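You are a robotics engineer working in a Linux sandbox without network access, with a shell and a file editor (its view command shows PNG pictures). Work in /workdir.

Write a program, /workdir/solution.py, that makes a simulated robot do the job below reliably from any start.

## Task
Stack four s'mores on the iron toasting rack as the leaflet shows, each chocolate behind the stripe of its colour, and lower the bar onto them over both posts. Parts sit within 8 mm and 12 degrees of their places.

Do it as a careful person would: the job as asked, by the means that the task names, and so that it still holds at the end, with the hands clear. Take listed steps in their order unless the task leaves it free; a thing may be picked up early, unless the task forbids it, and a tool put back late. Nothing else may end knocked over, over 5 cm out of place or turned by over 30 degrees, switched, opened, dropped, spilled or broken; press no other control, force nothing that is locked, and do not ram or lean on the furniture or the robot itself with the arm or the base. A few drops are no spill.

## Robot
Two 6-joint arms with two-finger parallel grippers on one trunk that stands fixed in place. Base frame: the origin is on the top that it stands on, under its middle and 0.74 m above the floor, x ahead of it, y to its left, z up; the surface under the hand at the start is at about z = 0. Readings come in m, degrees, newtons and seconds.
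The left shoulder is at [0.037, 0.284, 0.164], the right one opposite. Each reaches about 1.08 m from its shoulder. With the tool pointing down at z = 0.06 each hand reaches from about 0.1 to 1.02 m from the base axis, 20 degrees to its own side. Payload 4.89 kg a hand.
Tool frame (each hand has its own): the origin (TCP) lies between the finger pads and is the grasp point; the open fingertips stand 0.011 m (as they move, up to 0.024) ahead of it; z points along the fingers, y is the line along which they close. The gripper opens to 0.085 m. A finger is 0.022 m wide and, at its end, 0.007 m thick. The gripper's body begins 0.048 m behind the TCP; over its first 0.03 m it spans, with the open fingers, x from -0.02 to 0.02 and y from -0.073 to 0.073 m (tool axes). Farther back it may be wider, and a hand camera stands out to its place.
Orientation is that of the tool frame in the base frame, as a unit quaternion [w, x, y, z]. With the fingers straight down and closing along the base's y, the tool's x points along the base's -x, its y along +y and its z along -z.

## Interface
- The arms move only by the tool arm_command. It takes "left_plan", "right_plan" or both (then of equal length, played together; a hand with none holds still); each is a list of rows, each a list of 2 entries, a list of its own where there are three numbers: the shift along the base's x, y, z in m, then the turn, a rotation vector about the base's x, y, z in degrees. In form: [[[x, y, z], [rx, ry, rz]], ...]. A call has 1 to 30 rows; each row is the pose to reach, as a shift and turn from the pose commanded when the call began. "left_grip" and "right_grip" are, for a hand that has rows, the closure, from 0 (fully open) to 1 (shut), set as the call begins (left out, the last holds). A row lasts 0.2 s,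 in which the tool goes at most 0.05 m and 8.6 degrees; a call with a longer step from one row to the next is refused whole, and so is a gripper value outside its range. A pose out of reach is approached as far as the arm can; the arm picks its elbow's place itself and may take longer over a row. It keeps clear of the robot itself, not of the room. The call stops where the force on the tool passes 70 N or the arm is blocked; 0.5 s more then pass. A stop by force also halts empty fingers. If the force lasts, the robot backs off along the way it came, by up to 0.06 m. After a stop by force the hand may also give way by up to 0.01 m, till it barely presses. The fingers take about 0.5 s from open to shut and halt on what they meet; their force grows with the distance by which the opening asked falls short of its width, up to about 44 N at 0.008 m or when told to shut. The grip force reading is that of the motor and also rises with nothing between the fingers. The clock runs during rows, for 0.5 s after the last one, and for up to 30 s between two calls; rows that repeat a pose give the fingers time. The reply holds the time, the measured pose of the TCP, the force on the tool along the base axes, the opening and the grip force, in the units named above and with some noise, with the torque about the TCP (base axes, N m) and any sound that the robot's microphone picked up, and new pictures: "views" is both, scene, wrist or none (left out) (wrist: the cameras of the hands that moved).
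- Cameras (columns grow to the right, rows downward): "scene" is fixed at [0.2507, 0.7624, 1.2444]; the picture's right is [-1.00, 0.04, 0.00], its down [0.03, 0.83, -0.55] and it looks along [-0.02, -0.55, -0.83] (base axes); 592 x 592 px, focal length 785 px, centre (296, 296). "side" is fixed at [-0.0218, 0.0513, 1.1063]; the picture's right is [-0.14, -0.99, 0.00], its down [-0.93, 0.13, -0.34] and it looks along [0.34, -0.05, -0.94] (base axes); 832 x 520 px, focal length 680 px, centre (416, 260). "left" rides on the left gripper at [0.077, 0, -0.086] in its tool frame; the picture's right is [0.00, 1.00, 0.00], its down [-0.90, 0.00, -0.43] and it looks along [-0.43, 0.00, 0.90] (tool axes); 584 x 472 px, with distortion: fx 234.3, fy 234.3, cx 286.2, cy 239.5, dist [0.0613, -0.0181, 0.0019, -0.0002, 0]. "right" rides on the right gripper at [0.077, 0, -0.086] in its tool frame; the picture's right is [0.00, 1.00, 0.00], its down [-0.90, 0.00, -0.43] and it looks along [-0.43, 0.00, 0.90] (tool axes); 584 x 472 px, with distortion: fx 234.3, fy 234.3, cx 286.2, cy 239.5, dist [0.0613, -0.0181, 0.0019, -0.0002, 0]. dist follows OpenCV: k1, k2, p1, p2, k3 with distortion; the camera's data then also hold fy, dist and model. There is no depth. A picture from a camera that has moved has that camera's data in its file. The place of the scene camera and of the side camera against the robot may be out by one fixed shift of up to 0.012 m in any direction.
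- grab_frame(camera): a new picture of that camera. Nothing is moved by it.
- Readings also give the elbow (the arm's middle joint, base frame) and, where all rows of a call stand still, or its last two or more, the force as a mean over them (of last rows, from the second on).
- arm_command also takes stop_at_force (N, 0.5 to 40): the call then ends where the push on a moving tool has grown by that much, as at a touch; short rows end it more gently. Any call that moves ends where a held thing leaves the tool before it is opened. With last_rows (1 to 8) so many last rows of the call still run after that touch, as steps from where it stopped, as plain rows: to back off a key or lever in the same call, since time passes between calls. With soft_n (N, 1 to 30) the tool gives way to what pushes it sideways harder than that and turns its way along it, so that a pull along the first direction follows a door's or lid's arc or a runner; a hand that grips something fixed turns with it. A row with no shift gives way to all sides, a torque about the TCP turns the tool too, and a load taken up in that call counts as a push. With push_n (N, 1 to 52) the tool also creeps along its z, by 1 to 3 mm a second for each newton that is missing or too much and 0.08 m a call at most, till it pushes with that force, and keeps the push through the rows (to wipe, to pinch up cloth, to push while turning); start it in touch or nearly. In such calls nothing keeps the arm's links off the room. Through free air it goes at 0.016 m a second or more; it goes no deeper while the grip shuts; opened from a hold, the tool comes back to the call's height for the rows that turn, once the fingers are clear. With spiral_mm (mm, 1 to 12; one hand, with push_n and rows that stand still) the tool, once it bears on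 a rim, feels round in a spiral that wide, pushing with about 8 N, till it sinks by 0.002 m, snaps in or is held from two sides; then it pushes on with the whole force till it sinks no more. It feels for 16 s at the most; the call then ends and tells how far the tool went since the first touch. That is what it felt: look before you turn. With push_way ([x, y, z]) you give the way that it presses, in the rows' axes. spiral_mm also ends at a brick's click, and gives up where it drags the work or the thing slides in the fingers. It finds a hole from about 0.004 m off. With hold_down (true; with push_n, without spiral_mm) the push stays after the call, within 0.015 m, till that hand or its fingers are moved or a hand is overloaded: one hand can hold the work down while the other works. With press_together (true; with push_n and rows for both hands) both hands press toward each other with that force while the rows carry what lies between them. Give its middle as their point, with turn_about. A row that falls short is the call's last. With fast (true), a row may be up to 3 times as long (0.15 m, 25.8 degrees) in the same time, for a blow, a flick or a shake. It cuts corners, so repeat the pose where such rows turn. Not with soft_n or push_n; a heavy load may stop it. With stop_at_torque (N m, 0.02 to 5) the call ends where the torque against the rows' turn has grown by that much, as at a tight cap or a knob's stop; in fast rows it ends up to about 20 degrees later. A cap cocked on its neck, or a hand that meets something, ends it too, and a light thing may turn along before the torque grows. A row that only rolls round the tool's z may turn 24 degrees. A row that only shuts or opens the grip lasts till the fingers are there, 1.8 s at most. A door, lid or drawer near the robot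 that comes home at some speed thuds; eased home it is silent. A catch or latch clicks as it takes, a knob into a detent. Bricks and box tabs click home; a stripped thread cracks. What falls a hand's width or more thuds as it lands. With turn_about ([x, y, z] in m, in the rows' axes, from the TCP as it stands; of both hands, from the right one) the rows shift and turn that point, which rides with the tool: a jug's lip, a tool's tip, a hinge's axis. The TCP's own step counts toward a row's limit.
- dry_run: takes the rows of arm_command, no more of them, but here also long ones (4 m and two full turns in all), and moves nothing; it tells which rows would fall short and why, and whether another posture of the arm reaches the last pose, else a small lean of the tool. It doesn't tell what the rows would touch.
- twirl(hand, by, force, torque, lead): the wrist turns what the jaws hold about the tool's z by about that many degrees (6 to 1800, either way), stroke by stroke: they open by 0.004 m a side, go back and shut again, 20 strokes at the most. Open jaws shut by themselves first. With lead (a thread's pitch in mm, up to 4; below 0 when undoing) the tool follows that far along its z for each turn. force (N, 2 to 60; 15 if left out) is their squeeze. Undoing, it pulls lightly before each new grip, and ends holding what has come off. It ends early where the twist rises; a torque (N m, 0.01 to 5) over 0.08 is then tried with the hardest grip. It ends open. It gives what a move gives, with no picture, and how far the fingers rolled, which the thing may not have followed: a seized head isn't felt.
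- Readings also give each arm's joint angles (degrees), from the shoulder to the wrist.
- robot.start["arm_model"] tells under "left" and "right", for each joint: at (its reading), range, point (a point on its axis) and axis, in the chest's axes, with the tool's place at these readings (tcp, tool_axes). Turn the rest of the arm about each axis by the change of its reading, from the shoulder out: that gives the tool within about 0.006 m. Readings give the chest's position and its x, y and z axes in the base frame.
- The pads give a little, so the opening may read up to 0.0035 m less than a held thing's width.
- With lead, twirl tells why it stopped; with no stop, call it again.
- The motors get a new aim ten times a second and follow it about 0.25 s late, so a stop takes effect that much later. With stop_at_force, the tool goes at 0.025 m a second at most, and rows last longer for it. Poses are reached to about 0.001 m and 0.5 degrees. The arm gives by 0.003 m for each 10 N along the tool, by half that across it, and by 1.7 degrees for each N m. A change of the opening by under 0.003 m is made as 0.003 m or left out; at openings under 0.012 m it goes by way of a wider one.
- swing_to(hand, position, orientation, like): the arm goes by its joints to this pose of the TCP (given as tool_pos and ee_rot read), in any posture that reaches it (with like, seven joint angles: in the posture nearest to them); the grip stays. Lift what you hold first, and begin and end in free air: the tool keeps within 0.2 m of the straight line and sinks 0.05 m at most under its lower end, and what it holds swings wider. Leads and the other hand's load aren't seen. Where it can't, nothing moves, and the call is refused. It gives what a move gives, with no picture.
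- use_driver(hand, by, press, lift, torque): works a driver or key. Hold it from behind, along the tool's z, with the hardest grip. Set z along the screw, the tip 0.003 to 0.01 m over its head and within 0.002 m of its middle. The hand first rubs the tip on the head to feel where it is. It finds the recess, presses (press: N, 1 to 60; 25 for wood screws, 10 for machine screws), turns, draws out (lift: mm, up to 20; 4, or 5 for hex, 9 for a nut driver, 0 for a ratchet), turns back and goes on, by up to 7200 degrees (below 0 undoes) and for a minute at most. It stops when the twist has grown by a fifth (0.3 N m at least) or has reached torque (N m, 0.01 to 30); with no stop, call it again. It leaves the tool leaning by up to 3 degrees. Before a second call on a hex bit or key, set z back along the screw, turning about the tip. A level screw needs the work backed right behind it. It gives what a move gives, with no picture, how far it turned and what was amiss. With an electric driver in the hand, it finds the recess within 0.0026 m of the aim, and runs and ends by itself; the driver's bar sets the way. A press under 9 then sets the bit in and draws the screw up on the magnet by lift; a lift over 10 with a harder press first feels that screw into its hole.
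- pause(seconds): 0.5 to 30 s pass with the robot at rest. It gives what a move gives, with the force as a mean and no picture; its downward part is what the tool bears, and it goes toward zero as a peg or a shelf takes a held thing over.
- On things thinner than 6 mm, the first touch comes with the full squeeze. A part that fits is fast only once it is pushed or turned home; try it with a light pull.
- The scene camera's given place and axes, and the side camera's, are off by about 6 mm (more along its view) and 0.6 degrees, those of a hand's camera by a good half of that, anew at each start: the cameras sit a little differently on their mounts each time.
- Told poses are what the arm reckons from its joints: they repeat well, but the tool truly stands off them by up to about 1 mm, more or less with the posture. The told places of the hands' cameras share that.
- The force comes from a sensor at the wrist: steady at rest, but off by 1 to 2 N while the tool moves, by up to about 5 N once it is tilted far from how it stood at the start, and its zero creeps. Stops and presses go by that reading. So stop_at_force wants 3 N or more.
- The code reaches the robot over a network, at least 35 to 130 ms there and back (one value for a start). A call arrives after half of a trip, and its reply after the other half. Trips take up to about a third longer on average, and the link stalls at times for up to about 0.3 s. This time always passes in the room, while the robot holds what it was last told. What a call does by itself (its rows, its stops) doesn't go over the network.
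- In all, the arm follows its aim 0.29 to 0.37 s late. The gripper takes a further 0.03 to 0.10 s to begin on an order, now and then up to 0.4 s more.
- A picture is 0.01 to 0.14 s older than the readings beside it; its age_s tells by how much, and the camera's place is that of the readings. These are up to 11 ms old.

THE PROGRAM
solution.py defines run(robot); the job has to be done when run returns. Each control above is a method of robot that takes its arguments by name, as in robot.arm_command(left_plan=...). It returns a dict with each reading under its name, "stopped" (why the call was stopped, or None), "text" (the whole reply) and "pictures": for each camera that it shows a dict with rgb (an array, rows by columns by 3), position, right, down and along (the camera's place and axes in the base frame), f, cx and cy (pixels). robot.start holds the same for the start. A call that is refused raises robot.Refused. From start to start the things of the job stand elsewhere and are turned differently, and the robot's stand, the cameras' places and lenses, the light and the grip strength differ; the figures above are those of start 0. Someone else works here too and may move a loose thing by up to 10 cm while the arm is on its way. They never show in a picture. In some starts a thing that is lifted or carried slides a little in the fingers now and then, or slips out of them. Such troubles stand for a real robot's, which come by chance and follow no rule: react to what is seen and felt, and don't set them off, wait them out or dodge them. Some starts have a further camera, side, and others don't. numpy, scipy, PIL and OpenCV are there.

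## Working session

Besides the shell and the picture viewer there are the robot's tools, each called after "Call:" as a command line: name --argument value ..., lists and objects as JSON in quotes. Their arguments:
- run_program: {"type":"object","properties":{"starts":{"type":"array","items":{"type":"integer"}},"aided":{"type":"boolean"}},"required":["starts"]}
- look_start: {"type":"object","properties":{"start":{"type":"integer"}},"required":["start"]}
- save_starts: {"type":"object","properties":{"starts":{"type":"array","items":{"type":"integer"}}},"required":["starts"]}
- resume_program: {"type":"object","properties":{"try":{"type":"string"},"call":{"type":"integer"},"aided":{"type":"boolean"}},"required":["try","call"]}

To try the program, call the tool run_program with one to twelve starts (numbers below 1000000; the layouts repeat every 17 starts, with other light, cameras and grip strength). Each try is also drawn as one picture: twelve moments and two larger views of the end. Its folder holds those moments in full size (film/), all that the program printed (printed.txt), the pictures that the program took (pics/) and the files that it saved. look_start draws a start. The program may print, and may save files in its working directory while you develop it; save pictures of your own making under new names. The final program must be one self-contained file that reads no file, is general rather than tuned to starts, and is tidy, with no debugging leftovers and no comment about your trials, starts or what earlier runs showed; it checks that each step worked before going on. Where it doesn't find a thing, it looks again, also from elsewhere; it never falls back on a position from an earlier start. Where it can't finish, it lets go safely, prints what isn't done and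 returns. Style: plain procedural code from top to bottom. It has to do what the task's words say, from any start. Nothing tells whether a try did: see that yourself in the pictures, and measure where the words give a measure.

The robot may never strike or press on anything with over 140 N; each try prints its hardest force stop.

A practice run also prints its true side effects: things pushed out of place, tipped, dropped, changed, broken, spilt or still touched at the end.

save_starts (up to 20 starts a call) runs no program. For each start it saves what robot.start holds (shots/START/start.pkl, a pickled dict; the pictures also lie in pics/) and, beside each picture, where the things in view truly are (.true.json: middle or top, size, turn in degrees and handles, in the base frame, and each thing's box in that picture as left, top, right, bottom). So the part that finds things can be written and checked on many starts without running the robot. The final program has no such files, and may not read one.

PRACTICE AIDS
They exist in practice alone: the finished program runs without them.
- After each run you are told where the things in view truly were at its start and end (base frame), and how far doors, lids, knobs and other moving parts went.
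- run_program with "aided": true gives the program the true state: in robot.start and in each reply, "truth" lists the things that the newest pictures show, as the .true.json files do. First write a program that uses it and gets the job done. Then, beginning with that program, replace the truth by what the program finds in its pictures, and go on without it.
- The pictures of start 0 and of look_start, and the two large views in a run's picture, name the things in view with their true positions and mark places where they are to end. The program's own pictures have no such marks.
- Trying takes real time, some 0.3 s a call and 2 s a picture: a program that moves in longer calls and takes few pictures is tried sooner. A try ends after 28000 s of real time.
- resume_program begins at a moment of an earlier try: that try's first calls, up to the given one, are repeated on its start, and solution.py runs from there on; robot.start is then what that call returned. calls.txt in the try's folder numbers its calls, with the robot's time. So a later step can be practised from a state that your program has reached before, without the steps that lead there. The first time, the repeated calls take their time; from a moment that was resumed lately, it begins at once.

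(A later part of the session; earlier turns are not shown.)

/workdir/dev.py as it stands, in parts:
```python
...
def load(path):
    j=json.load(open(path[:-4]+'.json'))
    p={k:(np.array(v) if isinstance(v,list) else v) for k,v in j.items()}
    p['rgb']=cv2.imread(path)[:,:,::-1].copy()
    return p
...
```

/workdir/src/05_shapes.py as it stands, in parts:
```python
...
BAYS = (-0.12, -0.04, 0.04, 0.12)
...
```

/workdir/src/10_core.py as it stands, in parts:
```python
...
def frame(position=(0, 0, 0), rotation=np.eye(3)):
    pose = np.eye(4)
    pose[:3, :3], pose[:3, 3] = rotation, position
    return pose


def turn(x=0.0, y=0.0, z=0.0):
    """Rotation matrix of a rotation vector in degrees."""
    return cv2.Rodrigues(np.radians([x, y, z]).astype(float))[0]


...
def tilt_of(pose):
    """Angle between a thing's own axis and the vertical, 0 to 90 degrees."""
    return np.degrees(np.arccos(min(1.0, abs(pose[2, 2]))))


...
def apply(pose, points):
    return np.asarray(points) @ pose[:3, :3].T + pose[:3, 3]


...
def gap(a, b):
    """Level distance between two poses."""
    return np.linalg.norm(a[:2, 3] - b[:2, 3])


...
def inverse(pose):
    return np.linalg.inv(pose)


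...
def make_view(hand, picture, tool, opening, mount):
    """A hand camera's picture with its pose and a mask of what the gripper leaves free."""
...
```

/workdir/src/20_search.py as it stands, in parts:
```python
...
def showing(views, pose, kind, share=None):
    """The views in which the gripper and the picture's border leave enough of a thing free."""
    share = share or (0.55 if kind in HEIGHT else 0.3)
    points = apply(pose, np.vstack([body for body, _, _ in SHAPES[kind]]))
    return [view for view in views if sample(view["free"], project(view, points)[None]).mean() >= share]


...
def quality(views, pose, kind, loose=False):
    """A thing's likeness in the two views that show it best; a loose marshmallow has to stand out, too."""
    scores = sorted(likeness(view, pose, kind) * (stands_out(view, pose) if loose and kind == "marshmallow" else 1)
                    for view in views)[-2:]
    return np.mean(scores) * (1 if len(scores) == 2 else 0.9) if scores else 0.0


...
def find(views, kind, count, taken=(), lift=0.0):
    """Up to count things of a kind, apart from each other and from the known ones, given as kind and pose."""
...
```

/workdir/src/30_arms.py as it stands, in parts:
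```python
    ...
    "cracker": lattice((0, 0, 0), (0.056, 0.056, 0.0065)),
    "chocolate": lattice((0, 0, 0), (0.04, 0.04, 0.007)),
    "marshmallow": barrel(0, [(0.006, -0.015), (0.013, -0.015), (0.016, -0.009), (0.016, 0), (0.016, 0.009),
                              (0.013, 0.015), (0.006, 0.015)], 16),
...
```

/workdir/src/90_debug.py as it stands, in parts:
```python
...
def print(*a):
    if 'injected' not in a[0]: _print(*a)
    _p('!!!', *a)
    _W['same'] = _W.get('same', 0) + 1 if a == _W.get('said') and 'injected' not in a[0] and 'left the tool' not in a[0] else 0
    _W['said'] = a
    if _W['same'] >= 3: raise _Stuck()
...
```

```bash
cd /workdir && du -sh runs; cat > mkcases.py <<'E'
"""Collect the first survey round(s) after each drop, with truth."""
from lib import *
import re,os,sys
KIND=lambda n:'cracker' if 'graham' in n else 'chocolate' if 'choc' in n else 'marshmallow' if 'marsh' in n else 'rack' if 'iron' in n else None
os.makedirs('cases',exist_ok=True)
for f in sorted(sum((glob.glob(f'runs/{p}*/log.txt') for p in sys.argv[1:]),[])):
    run=f.split('/')[1]; L,w=pickle.load(open(f.replace('.txt','.pkl'),'rb'))
    ends=[int(x) for x in re.findall(r'SURVEY to view (\d+)',open(f).read())]
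    seen=[]; first=None
    for e in ends:
        i=e
        while i>0 and L[i-1]['opening']>0.08 and not L[i-1]['notes'] and i-1>=max([0]+[x for x in ends if x<e]): i-=1
        T={}
        for x in L[i:e]:
            for t in x['truth'] or []:
                if KIND(t['name']): T[(KIND(t['name']),*np.round(np.array(t['centre'])*200).astype(int))]=dict(t,kind=KIND(t['name']))
        T=list(T.values())
        U=[]
        for t in T:
            if not any(u['kind']==t['kind'] and np.linalg.norm(np.subtract(u['centre'],t['centre']))<0.004 for u in U): U.append(t)
        T=U
        if first is None: first=T; continue
        for t in T:
            c=np.array(t['centre']); 
            if t['kind']=='rack' or any(np.linalg.norm(c-u['centre'])<0.008 for u in first+seen if u['kind']==t['kind']): continue
            loc=apply(inverse(w['rack']),c)
            if abs(loc[1])<0.005 and min(abs(loc[0]-b) for b in BAYS)<0.005 and t['tilt']%180<3: continue
            seen.append(t)
            pickle.dump(dict(run=run,L=L[i:e],mounts=w['mounts'],rack=w['rack'],thing=t,truth=T),open(f'cases/{run}_{e}_{len(seen)}.pkl','wb'))
            print(run[4:],e,e-i,t['kind'],np.round(c*1e3).astype(int),t['yaw'],t['tilt'],end=' | ')
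    print()
E
python3 mkcases.py 018 019 | cut -c1-900; ls cases | wc -l; du -sh cases
```

```text
5.8G	runs




start92 24 8 cracker [ 155 -143   13] -100.0 0 | start92 105 8 marshmallow [353  54  16] -70.0 90 | 


start96 52 8 chocolate [428 313  19] -103.0 0 | 
start97 28 8 cracker [322 -38  20] 54.0 17 | 
start102 36 8 cracker [ 355 -154   11] -50.0 7 | start102 94 20 chocolate [389 252   9] -90.0 15 | start102 104 8 chocolate [308 117  12] -144.0 10 | start102 204 8 marshmallow [ 418 -224   23] 6.0 0 | start102 268 20 cracker [315  23  10] -7.0 166 | start102 268 20 cracker [266 113  53] -179.0 0 | start102 268 20 cracker [305 -52  13] -180.0 159 | start102 268 20 cracker [ 323 -128   17] 5.0 166 | start102 268 20 marshmallow [249 -49  34] 32.0 0 | start102 344 20 cracker [228 -49  31] -90.0 126 | start102 344 20 cracker [299 -69  14] 163.0 156 | start102 368 20 cracker [214 -49  13] -91.0 159 | 
start103 28 8 cracker [262 114   9] -14.0 0 | start103 28 8 cracker [ 352 -336   18] -85.0 0 | start103 60 20 cracker [243  36   9] -104.0 0 | start103 60 20 cracker [225 -42   9] -14.0 0 | start103 60 20 cracker [ 206 -120    9] -14.0 0 | start103 82 20 chocolate [243  36  16] -9.0 0 | start103 97 8 chocolate [ 208 -117   16] -13.0 0 | start103 123 20 chocolate [262 114  16] -13.0 0 | start103 123 20 chocolate [321  87   7] -47.0 7 | start103 145 20 chocolate [292  49  11] -65.0 16 | start103 180 20 chocolate [224 -41  16] -13.0 0 | start103 191 8 marshmallow [442 -27  15] -158.0 0 | start103 214 20 marshmallow [ 206 -120   35] -77.0 0 | start103 247 20 marshmallow [262 114  35] -93.0 0 | start103 247 20 marshmallow [244  36  35] 42.0 0 | start103 261 8 cracker [224 -42  53] 77.0 0 | start103 279 8 cracker [242  36  53] 167.0 0 | start103 279 8 cracker [265 362  18] -94.0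 0 | start103 2
start104 80 8 chocolate [406 158   4] 176.0 0 | 
start105 58 8 chocolate [427 240  22] -109.0 10 | start105 93 8 marshmallow [405  28  15] -1.0 0 | start105 104 8 marshmallow [361  29  41] -35.0 0 | start105 144 8 cracker [329 126  14] -164.0 24 | 
start106 38 8 cracker [ 327 -121   12] -156.0 19 | start106 99 8 chocolate [419 328  26] -117.0 0 | start106 132 8 marshmallow [432 153  15] -29.0 0 | 
start107 32 8 cracker [294 245   3] -178.0 0 | start107 69 8 cracker [256 203  11] -104.0 14 | start107 120 8 marshmallow [374  -7  16] 76.0 90 | start107 166 8 cracker [259 273  13] -110.0 16 | start107 224 20 cracker [225  73  30] -104.0 149 | start107 224 20 cracker [244 153  31] -14.0 148 | start107 224 20 cracker [184 -76  27] -14.0 172 | start107 224 20 cracker [206  -4  28] 165.0 179 | 
start108 66 20 chocolate [387 106  19] -137.0 36 | start108 92 20 chocolate [281  62  16] -174.0 0 | start108 376 8 cracker [340 350  18] -93.0 0 | 
start109 36 8 cracker [231 172   8] -94.0 9 | start109 58 8 chocolate [407 184  12] -91.0 25 | start109 128 8 chocolate [384 166   4] -96.0 0 | start109 221 8 cracker [ 265 -226   13] -95.0 21 | 
start110 24 8 cracker [ 361 -168   11] -64.0 12 | start110 126 8 marshmallow [ 187 -126   15] -117.0 0 | 
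start111 28 8 cracker [278  58  16] -18.0 0 | start111 58 8 chocolate [331 134   6] 122.0 4 | start111 68 8 chocolate [325 145   7] 127.0 7 | start111 103 8 marshmallow [404 179  16] -89.0 90 | start111 129 8 marshmallow [337 108  16] -93.0 90 | 
start112 36 20 cracker [239  70  12] -6.0 5 | start112 58 8 cracker [325 366  16] -109.0 8 | start112 80 8 chocolate [346 236  16] -133.0 28 | start112 103 8 chocolate [253  99  16] -170.0 0 | 
start114 52 8 chocolate [388 143  10] -126.0 5 | 
77
332M	cases
```

```bash
cd /workdir && df -h . | tail -1; rm -rf runs/00[2-9]*/pics runs/01[0-9]*/pics; du -sh runs; cat > evalcases.py <<'E'
from lib import *
import sys,os
from multiprocessing import Pool
def load(f):
    c=pickle.load(open(f,'rb'))
    c['views']=[make_view(e['hand'],dict(e['picture'],rgb=cv2.imdecode(e['png'],1)),e['tool'],e['opening'],c['mounts'][e['hand']]) for e in c['L']]
    t=c['thing']
    c['taken']=[(u['kind'],frame(u['centre'],turn(z=u['yaw']))) for u in c['truth'] if u['kind']!='rack' and u['centre']!=t['centre']]
    return c
def one(f):
    cv2.setNumThreads(1)
    c=load(f); t=c['thing']; kind=t['kind']; t0=time.time()
    rack=[u for u in c['truth'] if u['kind']=='rack']
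    if '103' in f and t['tilt']%180<3 and t['centre'][0]<0.27 and abs(t['centre'][1])<0.13: return None
    best=None; n=0
    for V in ([c['views'][:8]]+([c['views']] if len(c['views'])>8 else [])):
        for lift in (0,-0.015,0.025):
            F=find(V,kind,2 if kind=='marshmallow' else 1,c['taken'],lift)
            near=[p for p in F if gap(p,frame(t['centre']))<0.02]
            n+=len(F)-len(near)
            if near: best=near[0]; break
        if best is not None: break
    name=os.path.basename(f)[9:-4]; tt=min(t['tilt'],180-t['tilt'])
    if best is None: return f"{name} {kind} tilt {tt} MISSED others {n} {time.time()-t0:.0f}s"
    e=(best[:3,3]-t['centre'])*1e3; bad=np.abs(e).max()>2.6 or abs(tilt_of(best)-tt)>(5 if kind!='marshmallow' else 11)
    q=quality(showing(V,best,kind),best,kind)
    return f"{name} {kind} tilt {tt} est {tilt_of(best):.0f} err {e.round(1)} q {q:.2f} v{len(V)} others {n} {time.time()-t0:.0f}s {'BAD' if bad else ''}"
if __name__=='__main__':
    fs=[f for f in sorted(glob.glob('cases/*.pkl')) if len(sys.argv)<2 or any(a in f for a in sys.argv[1:])]
    with Pool(2) as p: R=[r for r in p.map(one,fs,1) if r]
    open('/tmp/cases.txt','w').write('\n'.join(R)+'\n')
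    for r in R:
        if 'BAD' in r or 'MISSED' in r or len(sys.argv)>1: print(r)
    print(len(R),'cases; bad',sum('BAD' in r for r in R),'missed',sum('MISSED' in r for r in R))
E
time python3 evalcases.py
```

```text
/dev/vda        252G  7.6G   74G  10% /
3.1G	runs
102_268_8 cracker tilt 14 est 8 err [-0.7 -0.6  1.1] q 0.70 v8 others 0 6s BAD
102_344_10 cracker tilt 54 MISSED others 0 72s
102_344_11 cracker tilt 24 est 16 err [-0.3 -0.6 -2.8] q 0.74 v8 others 0 6s BAD
102_368_12 cracker tilt 21 MISSED others 0 69s
103_465_24 cracker tilt 19 est 11 err [0.1 0.6 2.4] q 0.86 v8 others 0 6s BAD
105_144_4 cracker tilt 24 est 0 err [1.6 0.7 4.2] q 0.70 v8 others 0 6s BAD
106_38_1 cracker tilt 19 est 6 err [-1.2  1.2  0.5] q 0.74 v8 others 0 8s BAD
107_224_5 cracker tilt 31 MISSED others 0 69s
107_224_6 cracker tilt 32 MISSED others 0 70s
108_66_1 chocolate tilt 36 est 11 err [ 0.1 -0.5 -0. ] q 0.65 v20 others 0 30s BAD
109_221_4 cracker tilt 21 est 12 err [ 0.2 -0.2 -3.1] q 0.71 v8 others 0 5s BAD
109_58_2 chocolate tilt 25 est 0 err [-2.5 -0.4  3.8] q 0.75 v8 others 0 5s BAD
60 cases; bad 8 missed 4
real	5m31.626s
user	10m9.170s
sys	0m39.502s
```

```bash
cd /workdir && wc -l src/*.py && cat build.sh && cat exp/inject.py
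```

```text
   17 src/00_head.py
   50 src/05_shapes.py
  191 src/10_core.py
  228 src/20_search.py
  228 src/30_arms.py
  168 src/40_survey.py
  334 src/50_stack.py
  125 src/60_bar.py
   60 src/70_run.py
  105 src/90_debug.py
 1506 total
#!/bin/sh
cd /workdir
if [ "$1" = final ]; then cat src/[0-8]*.py > solution.py; else cat src/*.py > solution.py; fi
python3 -m py_compile solution.py && wc -l solution.py

_DROP = {'cracker': 0.3, 'chocolate': 0.35, 'marshmallow': 0.4, 'bar': 0.5}
_carry = carry
def carry(world, job, goal):
    rng = _W.setdefault('rng', np.random.default_rng(int(abs(world['robot'].start['right_tool_pos'][0]) * 1e5) + int(world['robot'].start['pictures']['left']['rgb'].sum()) + _SEED))
    hand, thing = job['hand'], job['thing']
    n = _W.setdefault('drops', {}); key = (thing['kind'], layers_done(world))
    if rng.random() > _DROP[thing['kind']] or n.get(key, 0) >= 2: return _carry(world, job, goal)
    n[key] = n.get(key, 0) + 1
    path = route(world, hand, tool_pose(world, hand), raised(goal @ job["hold"], HOVER), loaded_boxes(thing["kind"], job["hold"]), thing)
    if not path: return _carry(world, job, goal)
    k = int(rng.integers(4, len(path)))
    follow(world, {hand: path[:k]})
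    follow(world, {hand: (path[k:] + path[-1:] * 3)[:3]}, WIDTH[thing['kind']] + 0.007)
    _p('INJECT', thing['kind'], k, len(path), _f(tool_pose(world, hand)))
    set_fingers(world, hand, WIDTH[thing['kind']] + PLAY)
    raise Trouble('injected drop')
_SEED = 1
```

```bash
cd /workdir && cat src/00_head.py src/05_shapes.py src/10_core.py
```

```text
"""Stacks four s'mores on the toasting rack and lowers the bar onto them.

The hand cameras survey the table, and the outlines of the things are fitted to the edges in the pictures. Each
part is looked at before it is gripped, in the hand above its place, and once it has been set down. Whenever a
check fails, the hand lets go safely and the table is surveyed anew.
"""
from itertools import product

import cv2
import numpy as np
from scipy.optimize import least_squares, linear_sum_assignment
from scipy.spatial.transform import Rotation


class Trouble(Exception):
    """A step did not go as it should."""

# ---------------------------------------------------------------- the things (sizes in m)

def box(centre, size):
    return np.array(list(product((-0.5, 0.5), repeat=3))) * size + centre


def disc(centre, radius, count=12):
    angles = np.arange(count) * 2 * np.pi / count
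    return np.column_stack([np.cos(angles), np.sin(angles), 0 * angles]) * radius + centre


def lattice(centre, size, spacing=0.007):
    return np.array(list(product(*(np.linspace(-s / 2, s / 2, int(np.ceil(s / spacing)) + 1) for s in size)))) + centre


def barrel(x, profile, count=24):
    return np.vstack([disc((x, 0, z), radius, count) for radius, z in profile])


PLATE_TOP, BOARD_TOP, RAIL_TOP, POST_TOP = 0.006, 0.008, 0.015, 0.075
BAYS = (-0.12, -0.04, 0.04, 0.12)
POSTS = (-0.178, 0.178)
STRIPE_Y = -0.043
WIDTH = {"cracker": 0.056, "chocolate": 0.04, "marshmallow": 0.032, "bar": 0.018}
HEIGHT = {"cracker": 0.0065, "chocolate": 0.007, "marshmallow": 0.03}
LAYERS = ("cracker", "chocolate", "marshmallow", "cracker")
HANDLE_TOP, EYE_TOP = 0.024, 0.01
STACK_TOP = PLATE_TOP + sum(HEIGHT[kind] for kind in LAYERS)
DOTS = list(product((-0.014, 0, 0.014), repeat=2))

# A shape is a list of convex bodies: corners, contrast of the inside, spacing of the points on the outline.
# The rack and the bar have their origin on their underside, the food in its middle.
LIGHT, DARK, ANY = (1 / 3,) * 3, (-1 / 3,) * 3, (0, 0, 0)
SHAPES = {
    "rack": [(box((0, -0.005, PLATE_TOP / 2), (0.39, 0.094, PLATE_TOP)), ANY, 0.008)]
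    + [(box((x, STRIPE_Y, PLATE_TOP), (0.04, 0.01, 0)), LIGHT, 0.0025) for x in BAYS],
    "cracker": [(box((0, 0, 0), (0.0556, 0.0556, 0.006)), ANY, 0.004)]
    + [(disc((x, y, 0.00325), 0.0012, 8), DARK, 0.001) for x, y in DOTS],
    "chocolate": [(np.vstack([box((0, 0, -0.0015), (0.04, 0.04, 0.004)), box((0, 0, 0.0035), (0.037, 0.037, 0))]),
                   ANY, 0.002)]
    + [(box((0, 0, 0.003), size), DARK, 0.003) for size in ((0.036, 0.003, 0), (0.003, 0.036, 0))],
    "marshmallow": [(barrel(0, [(0.0132, -0.0154), (0.0156, -0.0112), (0.0161, 0), (0.0156, 0.0112),
                                (0.0132, 0.0154)]), ANY, 0.002)],
    "bar": [(box((0, 0, 0.014), (0.077, 0.018, 0.02)), ANY, 0.003)]
    + [(box((x, 0, 0.002), (0.13, 0.0166, 0.004)), ANY, 0.003) for x in (-0.105, 0.105)]
    + [(barrel(x, [(0.0116, 0), (0.0116, EYE_TOP)]), ANY, 0.003) for x in POSTS]
    + [(disc((x, 0, EYE_TOP), 0.0048), ANY, 0.002) for x in POSTS],
    "eyes": [(disc((x, 0, EYE_TOP), 0.0048, 24), ANY, 0.0012) for x in POSTS],
    "leaflet": [(np.array([(0, -0.21, 0), (0, 0.21, 0), (0.137, -0.21, 0.265), (0.137, 0.21, 0.265)]), LIGHT, 0.008)],
}
# ---------------------------------------------------------------- poses

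def frame(position=(0, 0, 0), rotation=np.eye(3)):
    pose = np.eye(4)
    pose[:3, :3], pose[:3, 3] = rotation, position
    return pose


def turn(x=0.0, y=0.0, z=0.0):
    """Rotation matrix of a rotation vector in degrees."""
    return cv2.Rodrigues(np.radians([x, y, z]).astype(float))[0]


def turn_of(rotation):
    return Rotation.from_matrix(rotation).as_rotvec(degrees=True)


def yaw_of(pose):
    return np.degrees(np.arctan2(pose[1, 0], pose[0, 0]))


def tilt_of(pose):
    """Angle between a thing's own axis and the vertical, 0 to 90 degrees."""
    return np.degrees(np.arccos(min(1.0, abs(pose[2, 2]))))


def wrap(angle, period=360.0):
    return (angle + period / 2) % period - period / 2


def apply(pose, points):
    return np.asarray(points) @ pose[:3, :3].T + pose[:3, 3]


def shifted(pose, shift):
    return frame(pose[:3, 3] + shift, pose[:3, :3])


def gap(a, b):
    """Level distance between two poses."""
    return np.linalg.norm(a[:2, 3] - b[:2, 3])


def pointing_down(yaw, lean=0.0):
    """Tool axes, leaning about the line along which the fingers close."""
    return turn(z=yaw) @ turn(y=180 + lean)


def raised(pose, height):
    return shifted(pose, (0, 0, height))


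def inverse(pose):
    return np.linalg.inv(pose)


def tip_depth(opening):
    """How far the fingertips stand ahead of the TCP."""
    return np.interp(opening, [0.017, 0.034, 0.047, 0.0595, 0.0724, 0.0853],
                     [0.0242, 0.0231, 0.0215, 0.0191, 0.0155, 0.011])


# ---------------------------------------------------------------- pictures

def project(view, points):
    """Pixels of base-frame points; far outside the picture where they can't be seen."""
    local = (np.asarray(points) - view["pose"][:3, 3]) @ view["pose"][:3, :3]
    depth = np.maximum(local[..., 2], 1e-3)
    x, y = local[..., 0] / depth, local[..., 1] / depth
    k1, k2, p1, p2, k3 = view["dist"]
    r2 = np.minimum(x * x + y * y, 3.0)
    grow = 1 + r2 * (k1 + r2 * (k2 + r2 * k3))
    u = x * grow + 2 * p1 * x * y / (1 + (r2 >= 3) * (x * x + y * y)) + p2 * (r2 + 2 * np.minimum(x * x, 3))
    v = y * grow + 2 * p2 * x * y / (1 + (r2 >= 3) * (x * x + y * y)) + p1 * (r2 + 2 * np.minimum(y * y, 3))
    return np.clip(np.stack([u, v], -1) * view["focal"] + view["centre"], -5000, 5000)


def sample(image, pixels):
    pixels = np.asarray(pixels, np.float32)
    return cv2.remap(image, pixels[..., 0], pixels[..., 1], cv2.INTER_LINEAR)


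def blot(view, mask, points, margin=3):
    """Clears the outline of a convex body from a mask."""
    hull = cv2.convexHull(np.round(project(view, points)).astype(np.int32))
    cv2.fillConvexPoly(mask, hull, 0)
    if margin:
        cv2.polylines(mask, [hull], True, 0, 2 * margin)


def make_view(hand, picture, tool, opening, mount):
    """A hand camera's picture with its pose and a mask of what the gripper leaves free."""
    told = frame(picture["position"], np.column_stack([picture[k] for k in ("right", "down", "along")]))
    rgb = cv2.GaussianBlur(picture["rgb"].astype(np.float32), (0, 0), 0.7)
    view = {"hand": hand, "rgb": rgb, "told": told, "pose": told @ mount, "tool": tool, "dist": picture["dist"],
            "focal": np.array([picture["f"], picture["fy"]]), "centre": np.array([picture["cx"], picture["cy"]])}
    free = np.zeros(rgb.shape[:2], np.float32)
    free[2:-2, 2:-2] = 1
    half, tip = opening / 2, tip_depth(opening)
    for side in (-1, 1):
        pad = [(x, side * y, z) for x in (-0.011, 0.011) for y in (half, half + 0.008) for z in (tip, tip - 0.04)]
        links = [(x, side * y, z) for x in (-0.016, 0.016)
                 for y, z in ((half + 0.002, tip - 0.04), (half + 0.024, tip - 0.037), (0.07, -0.066),
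                              (0.06, -0.08), (min(half, 0.012), -0.075))]
        blot(view, free, apply(tool, pad), 2)
        blot(view, free, apply(tool, links), 4)
    blot(view, free, apply(tool, box((0, 0, -0.068), (0.04, 0.07, 0.03))), 4)
    view["free"] = free
    return view


def outline(view, pose, body, spacing):
    """Points on the silhouette of a convex body (in its own frame) and their outward normals in the picture."""
    pixels = project(view, apply(pose, body)).astype(np.float32)
    corners = cv2.convexHull(pixels, returnPoints=False)[:, 0]
    ahead = np.roll(corners, -1)
    run = np.concatenate([[0], np.cumsum(np.linalg.norm(body[ahead] - body[corners], axis=1))])
    count = max(8, int(run[-1] / spacing))
    along = (np.arange(count) + 0.5) * run[-1] / count
    side = np.minimum(np.searchsorted(run, along, "right") - 1, len(corners) - 1)
    share = ((along - run[side]) / (run[side + 1] - run[side] + 1e-9))[:, None]
    start, edge = body[corners[side]], body[ahead[side]] - body[corners[side]]
    points = start + share * edge
    tangent = project(view, apply(pose, points + 0.02 * edge)) - project(view, apply(pose, points))
    normals = tangent[:, ::-1] * (1, -1)
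    return points, normals / (np.linalg.norm(normals, axis=1, keepdims=True) + 1e-9)


def find_edges(view, pose, shape, reach):
    """Looks up to reach pixels to either side of a shape's outlines for the edges in the picture."""
    pieces = [outline(view, pose, body, spacing) for body, _, spacing in shape]
    points, normals = (np.vstack(part) for part in zip(*pieces))
    piece = np.repeat(np.arange(len(shape)), [len(p) for p, _ in pieces])
    inside = np.array([contrast for _, contrast, _ in shape], float)[piece]
    steps = np.arange(-reach - 1.5, reach + 1.6, 0.5)
    pixels = project(view, apply(pose, points))
    line = pixels[:, None] + steps[:, None] * normals[:, None]
    profile, free = sample(view["rgb"], line), sample(view["free"], line) > 0.99
    fall = (profile[:, :-4] - profile[:, 4:]) / (profile.mean(1, keepdims=True) + 10)
    strength = np.where(inside.any(1)[:, None], (fall * inside[:, None]).sum(2), np.sqrt((fall ** 2).mean(2)))
    middle = strength[:, 1:-1]
    peaks = (middle >= strength[:, :-2]) & (middle > strength[:, 2:]) & free[:, 3:-3] & (middle > 0)
    merit = peaks * np.sqrt(np.abs(middle)) * np.exp(-0.5 * (steps[3:-3] / reach) ** 2)
    rows, best = np.arange(len(points)), merit.argmax(1)
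    before, peak, after = (strength[rows, best + k] for k in range(3))
    offset = steps[3:-3][best] + 0.25 * (before - after) / np.minimum(before - 2 * peak + after, -1e-6)
    seen = free[:, len(steps) // 2]
    weight = seen * peaks[rows, best] * np.clip((peak - 0.02) / 0.08, 0, 1)
    return {"points": points, "normals": normals, "piece": piece, "seen": seen, "weight": weight,
            "offset": offset * (weight > 0), "pixels": pixels}


def match(edges, chosen=True):
    """Share of the visible outline that lies on an edge."""
    hit = edges["weight"] * np.exp(-0.5 * (edges["offset"] / 1.3) ** 2)
    return (hit * chosen).sum() / max((edges["seen"] * chosen).sum(), 1)


def fit(scenes, sigma, reaches, start=0.0):
    """Least-squares parameters that lay shapes on their edges; scenes(d) lists (view, pose, shape)."""
    sigma = np.asarray(sigma, float)
    d = np.zeros(len(sigma)) + start
    for reach in reaches:
        found = [find_edges(view, pose, shape, reach) for view, pose, shape in scenes(d)]

        def across(trial):
            return np.concatenate([((project(view, apply(pose, e["points"])) - e["pixels"]) * e["normals"]).sum(1)
                                   for (view, pose, _), e in zip(scenes(trial), found)])

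        slope = np.column_stack([across(d + 0.01 * s) * 100 for s in np.diag(sigma)])
        offset, weight = (np.concatenate([e[k] for e in found]) for k in ("offset", "weight"))
        step = np.zeros(len(d))
        for scale in np.geomspace(reach, max(0.6, reach / 5), 5):
            trust = weight / (1 + ((offset - slope @ step) / scale) ** 2) ** 2
            step = np.linalg.solve(slope.T @ (slope * trust[:, None]) + np.eye(len(d)),
                                   slope.T @ (offset * trust) - d / sigma)
        d = d + step * sigma
    return d


def nudged(pose, d):
    """A pose shifted along the base axes and turned about its own middle."""
    return frame(pose[:3, 3] + d[:3], turn(*d[3:6]) @ pose[:3, :3])


def fit_pose(views, pose, shape, sigma, reaches=(6, 4, 2, 2)):
    """Refines a pose; sigma tells how far it may be off in x, y, z and in the turns about them."""
    moving = np.flatnonzero(sigma)
    spread = np.eye(6)[:, moving]
    d = fit(lambda d: [(view, nudged(pose, spread @ d), shape) for view in views], np.array(sigma)[moving], reaches)
    return nudged(pose, spread @ d)
```

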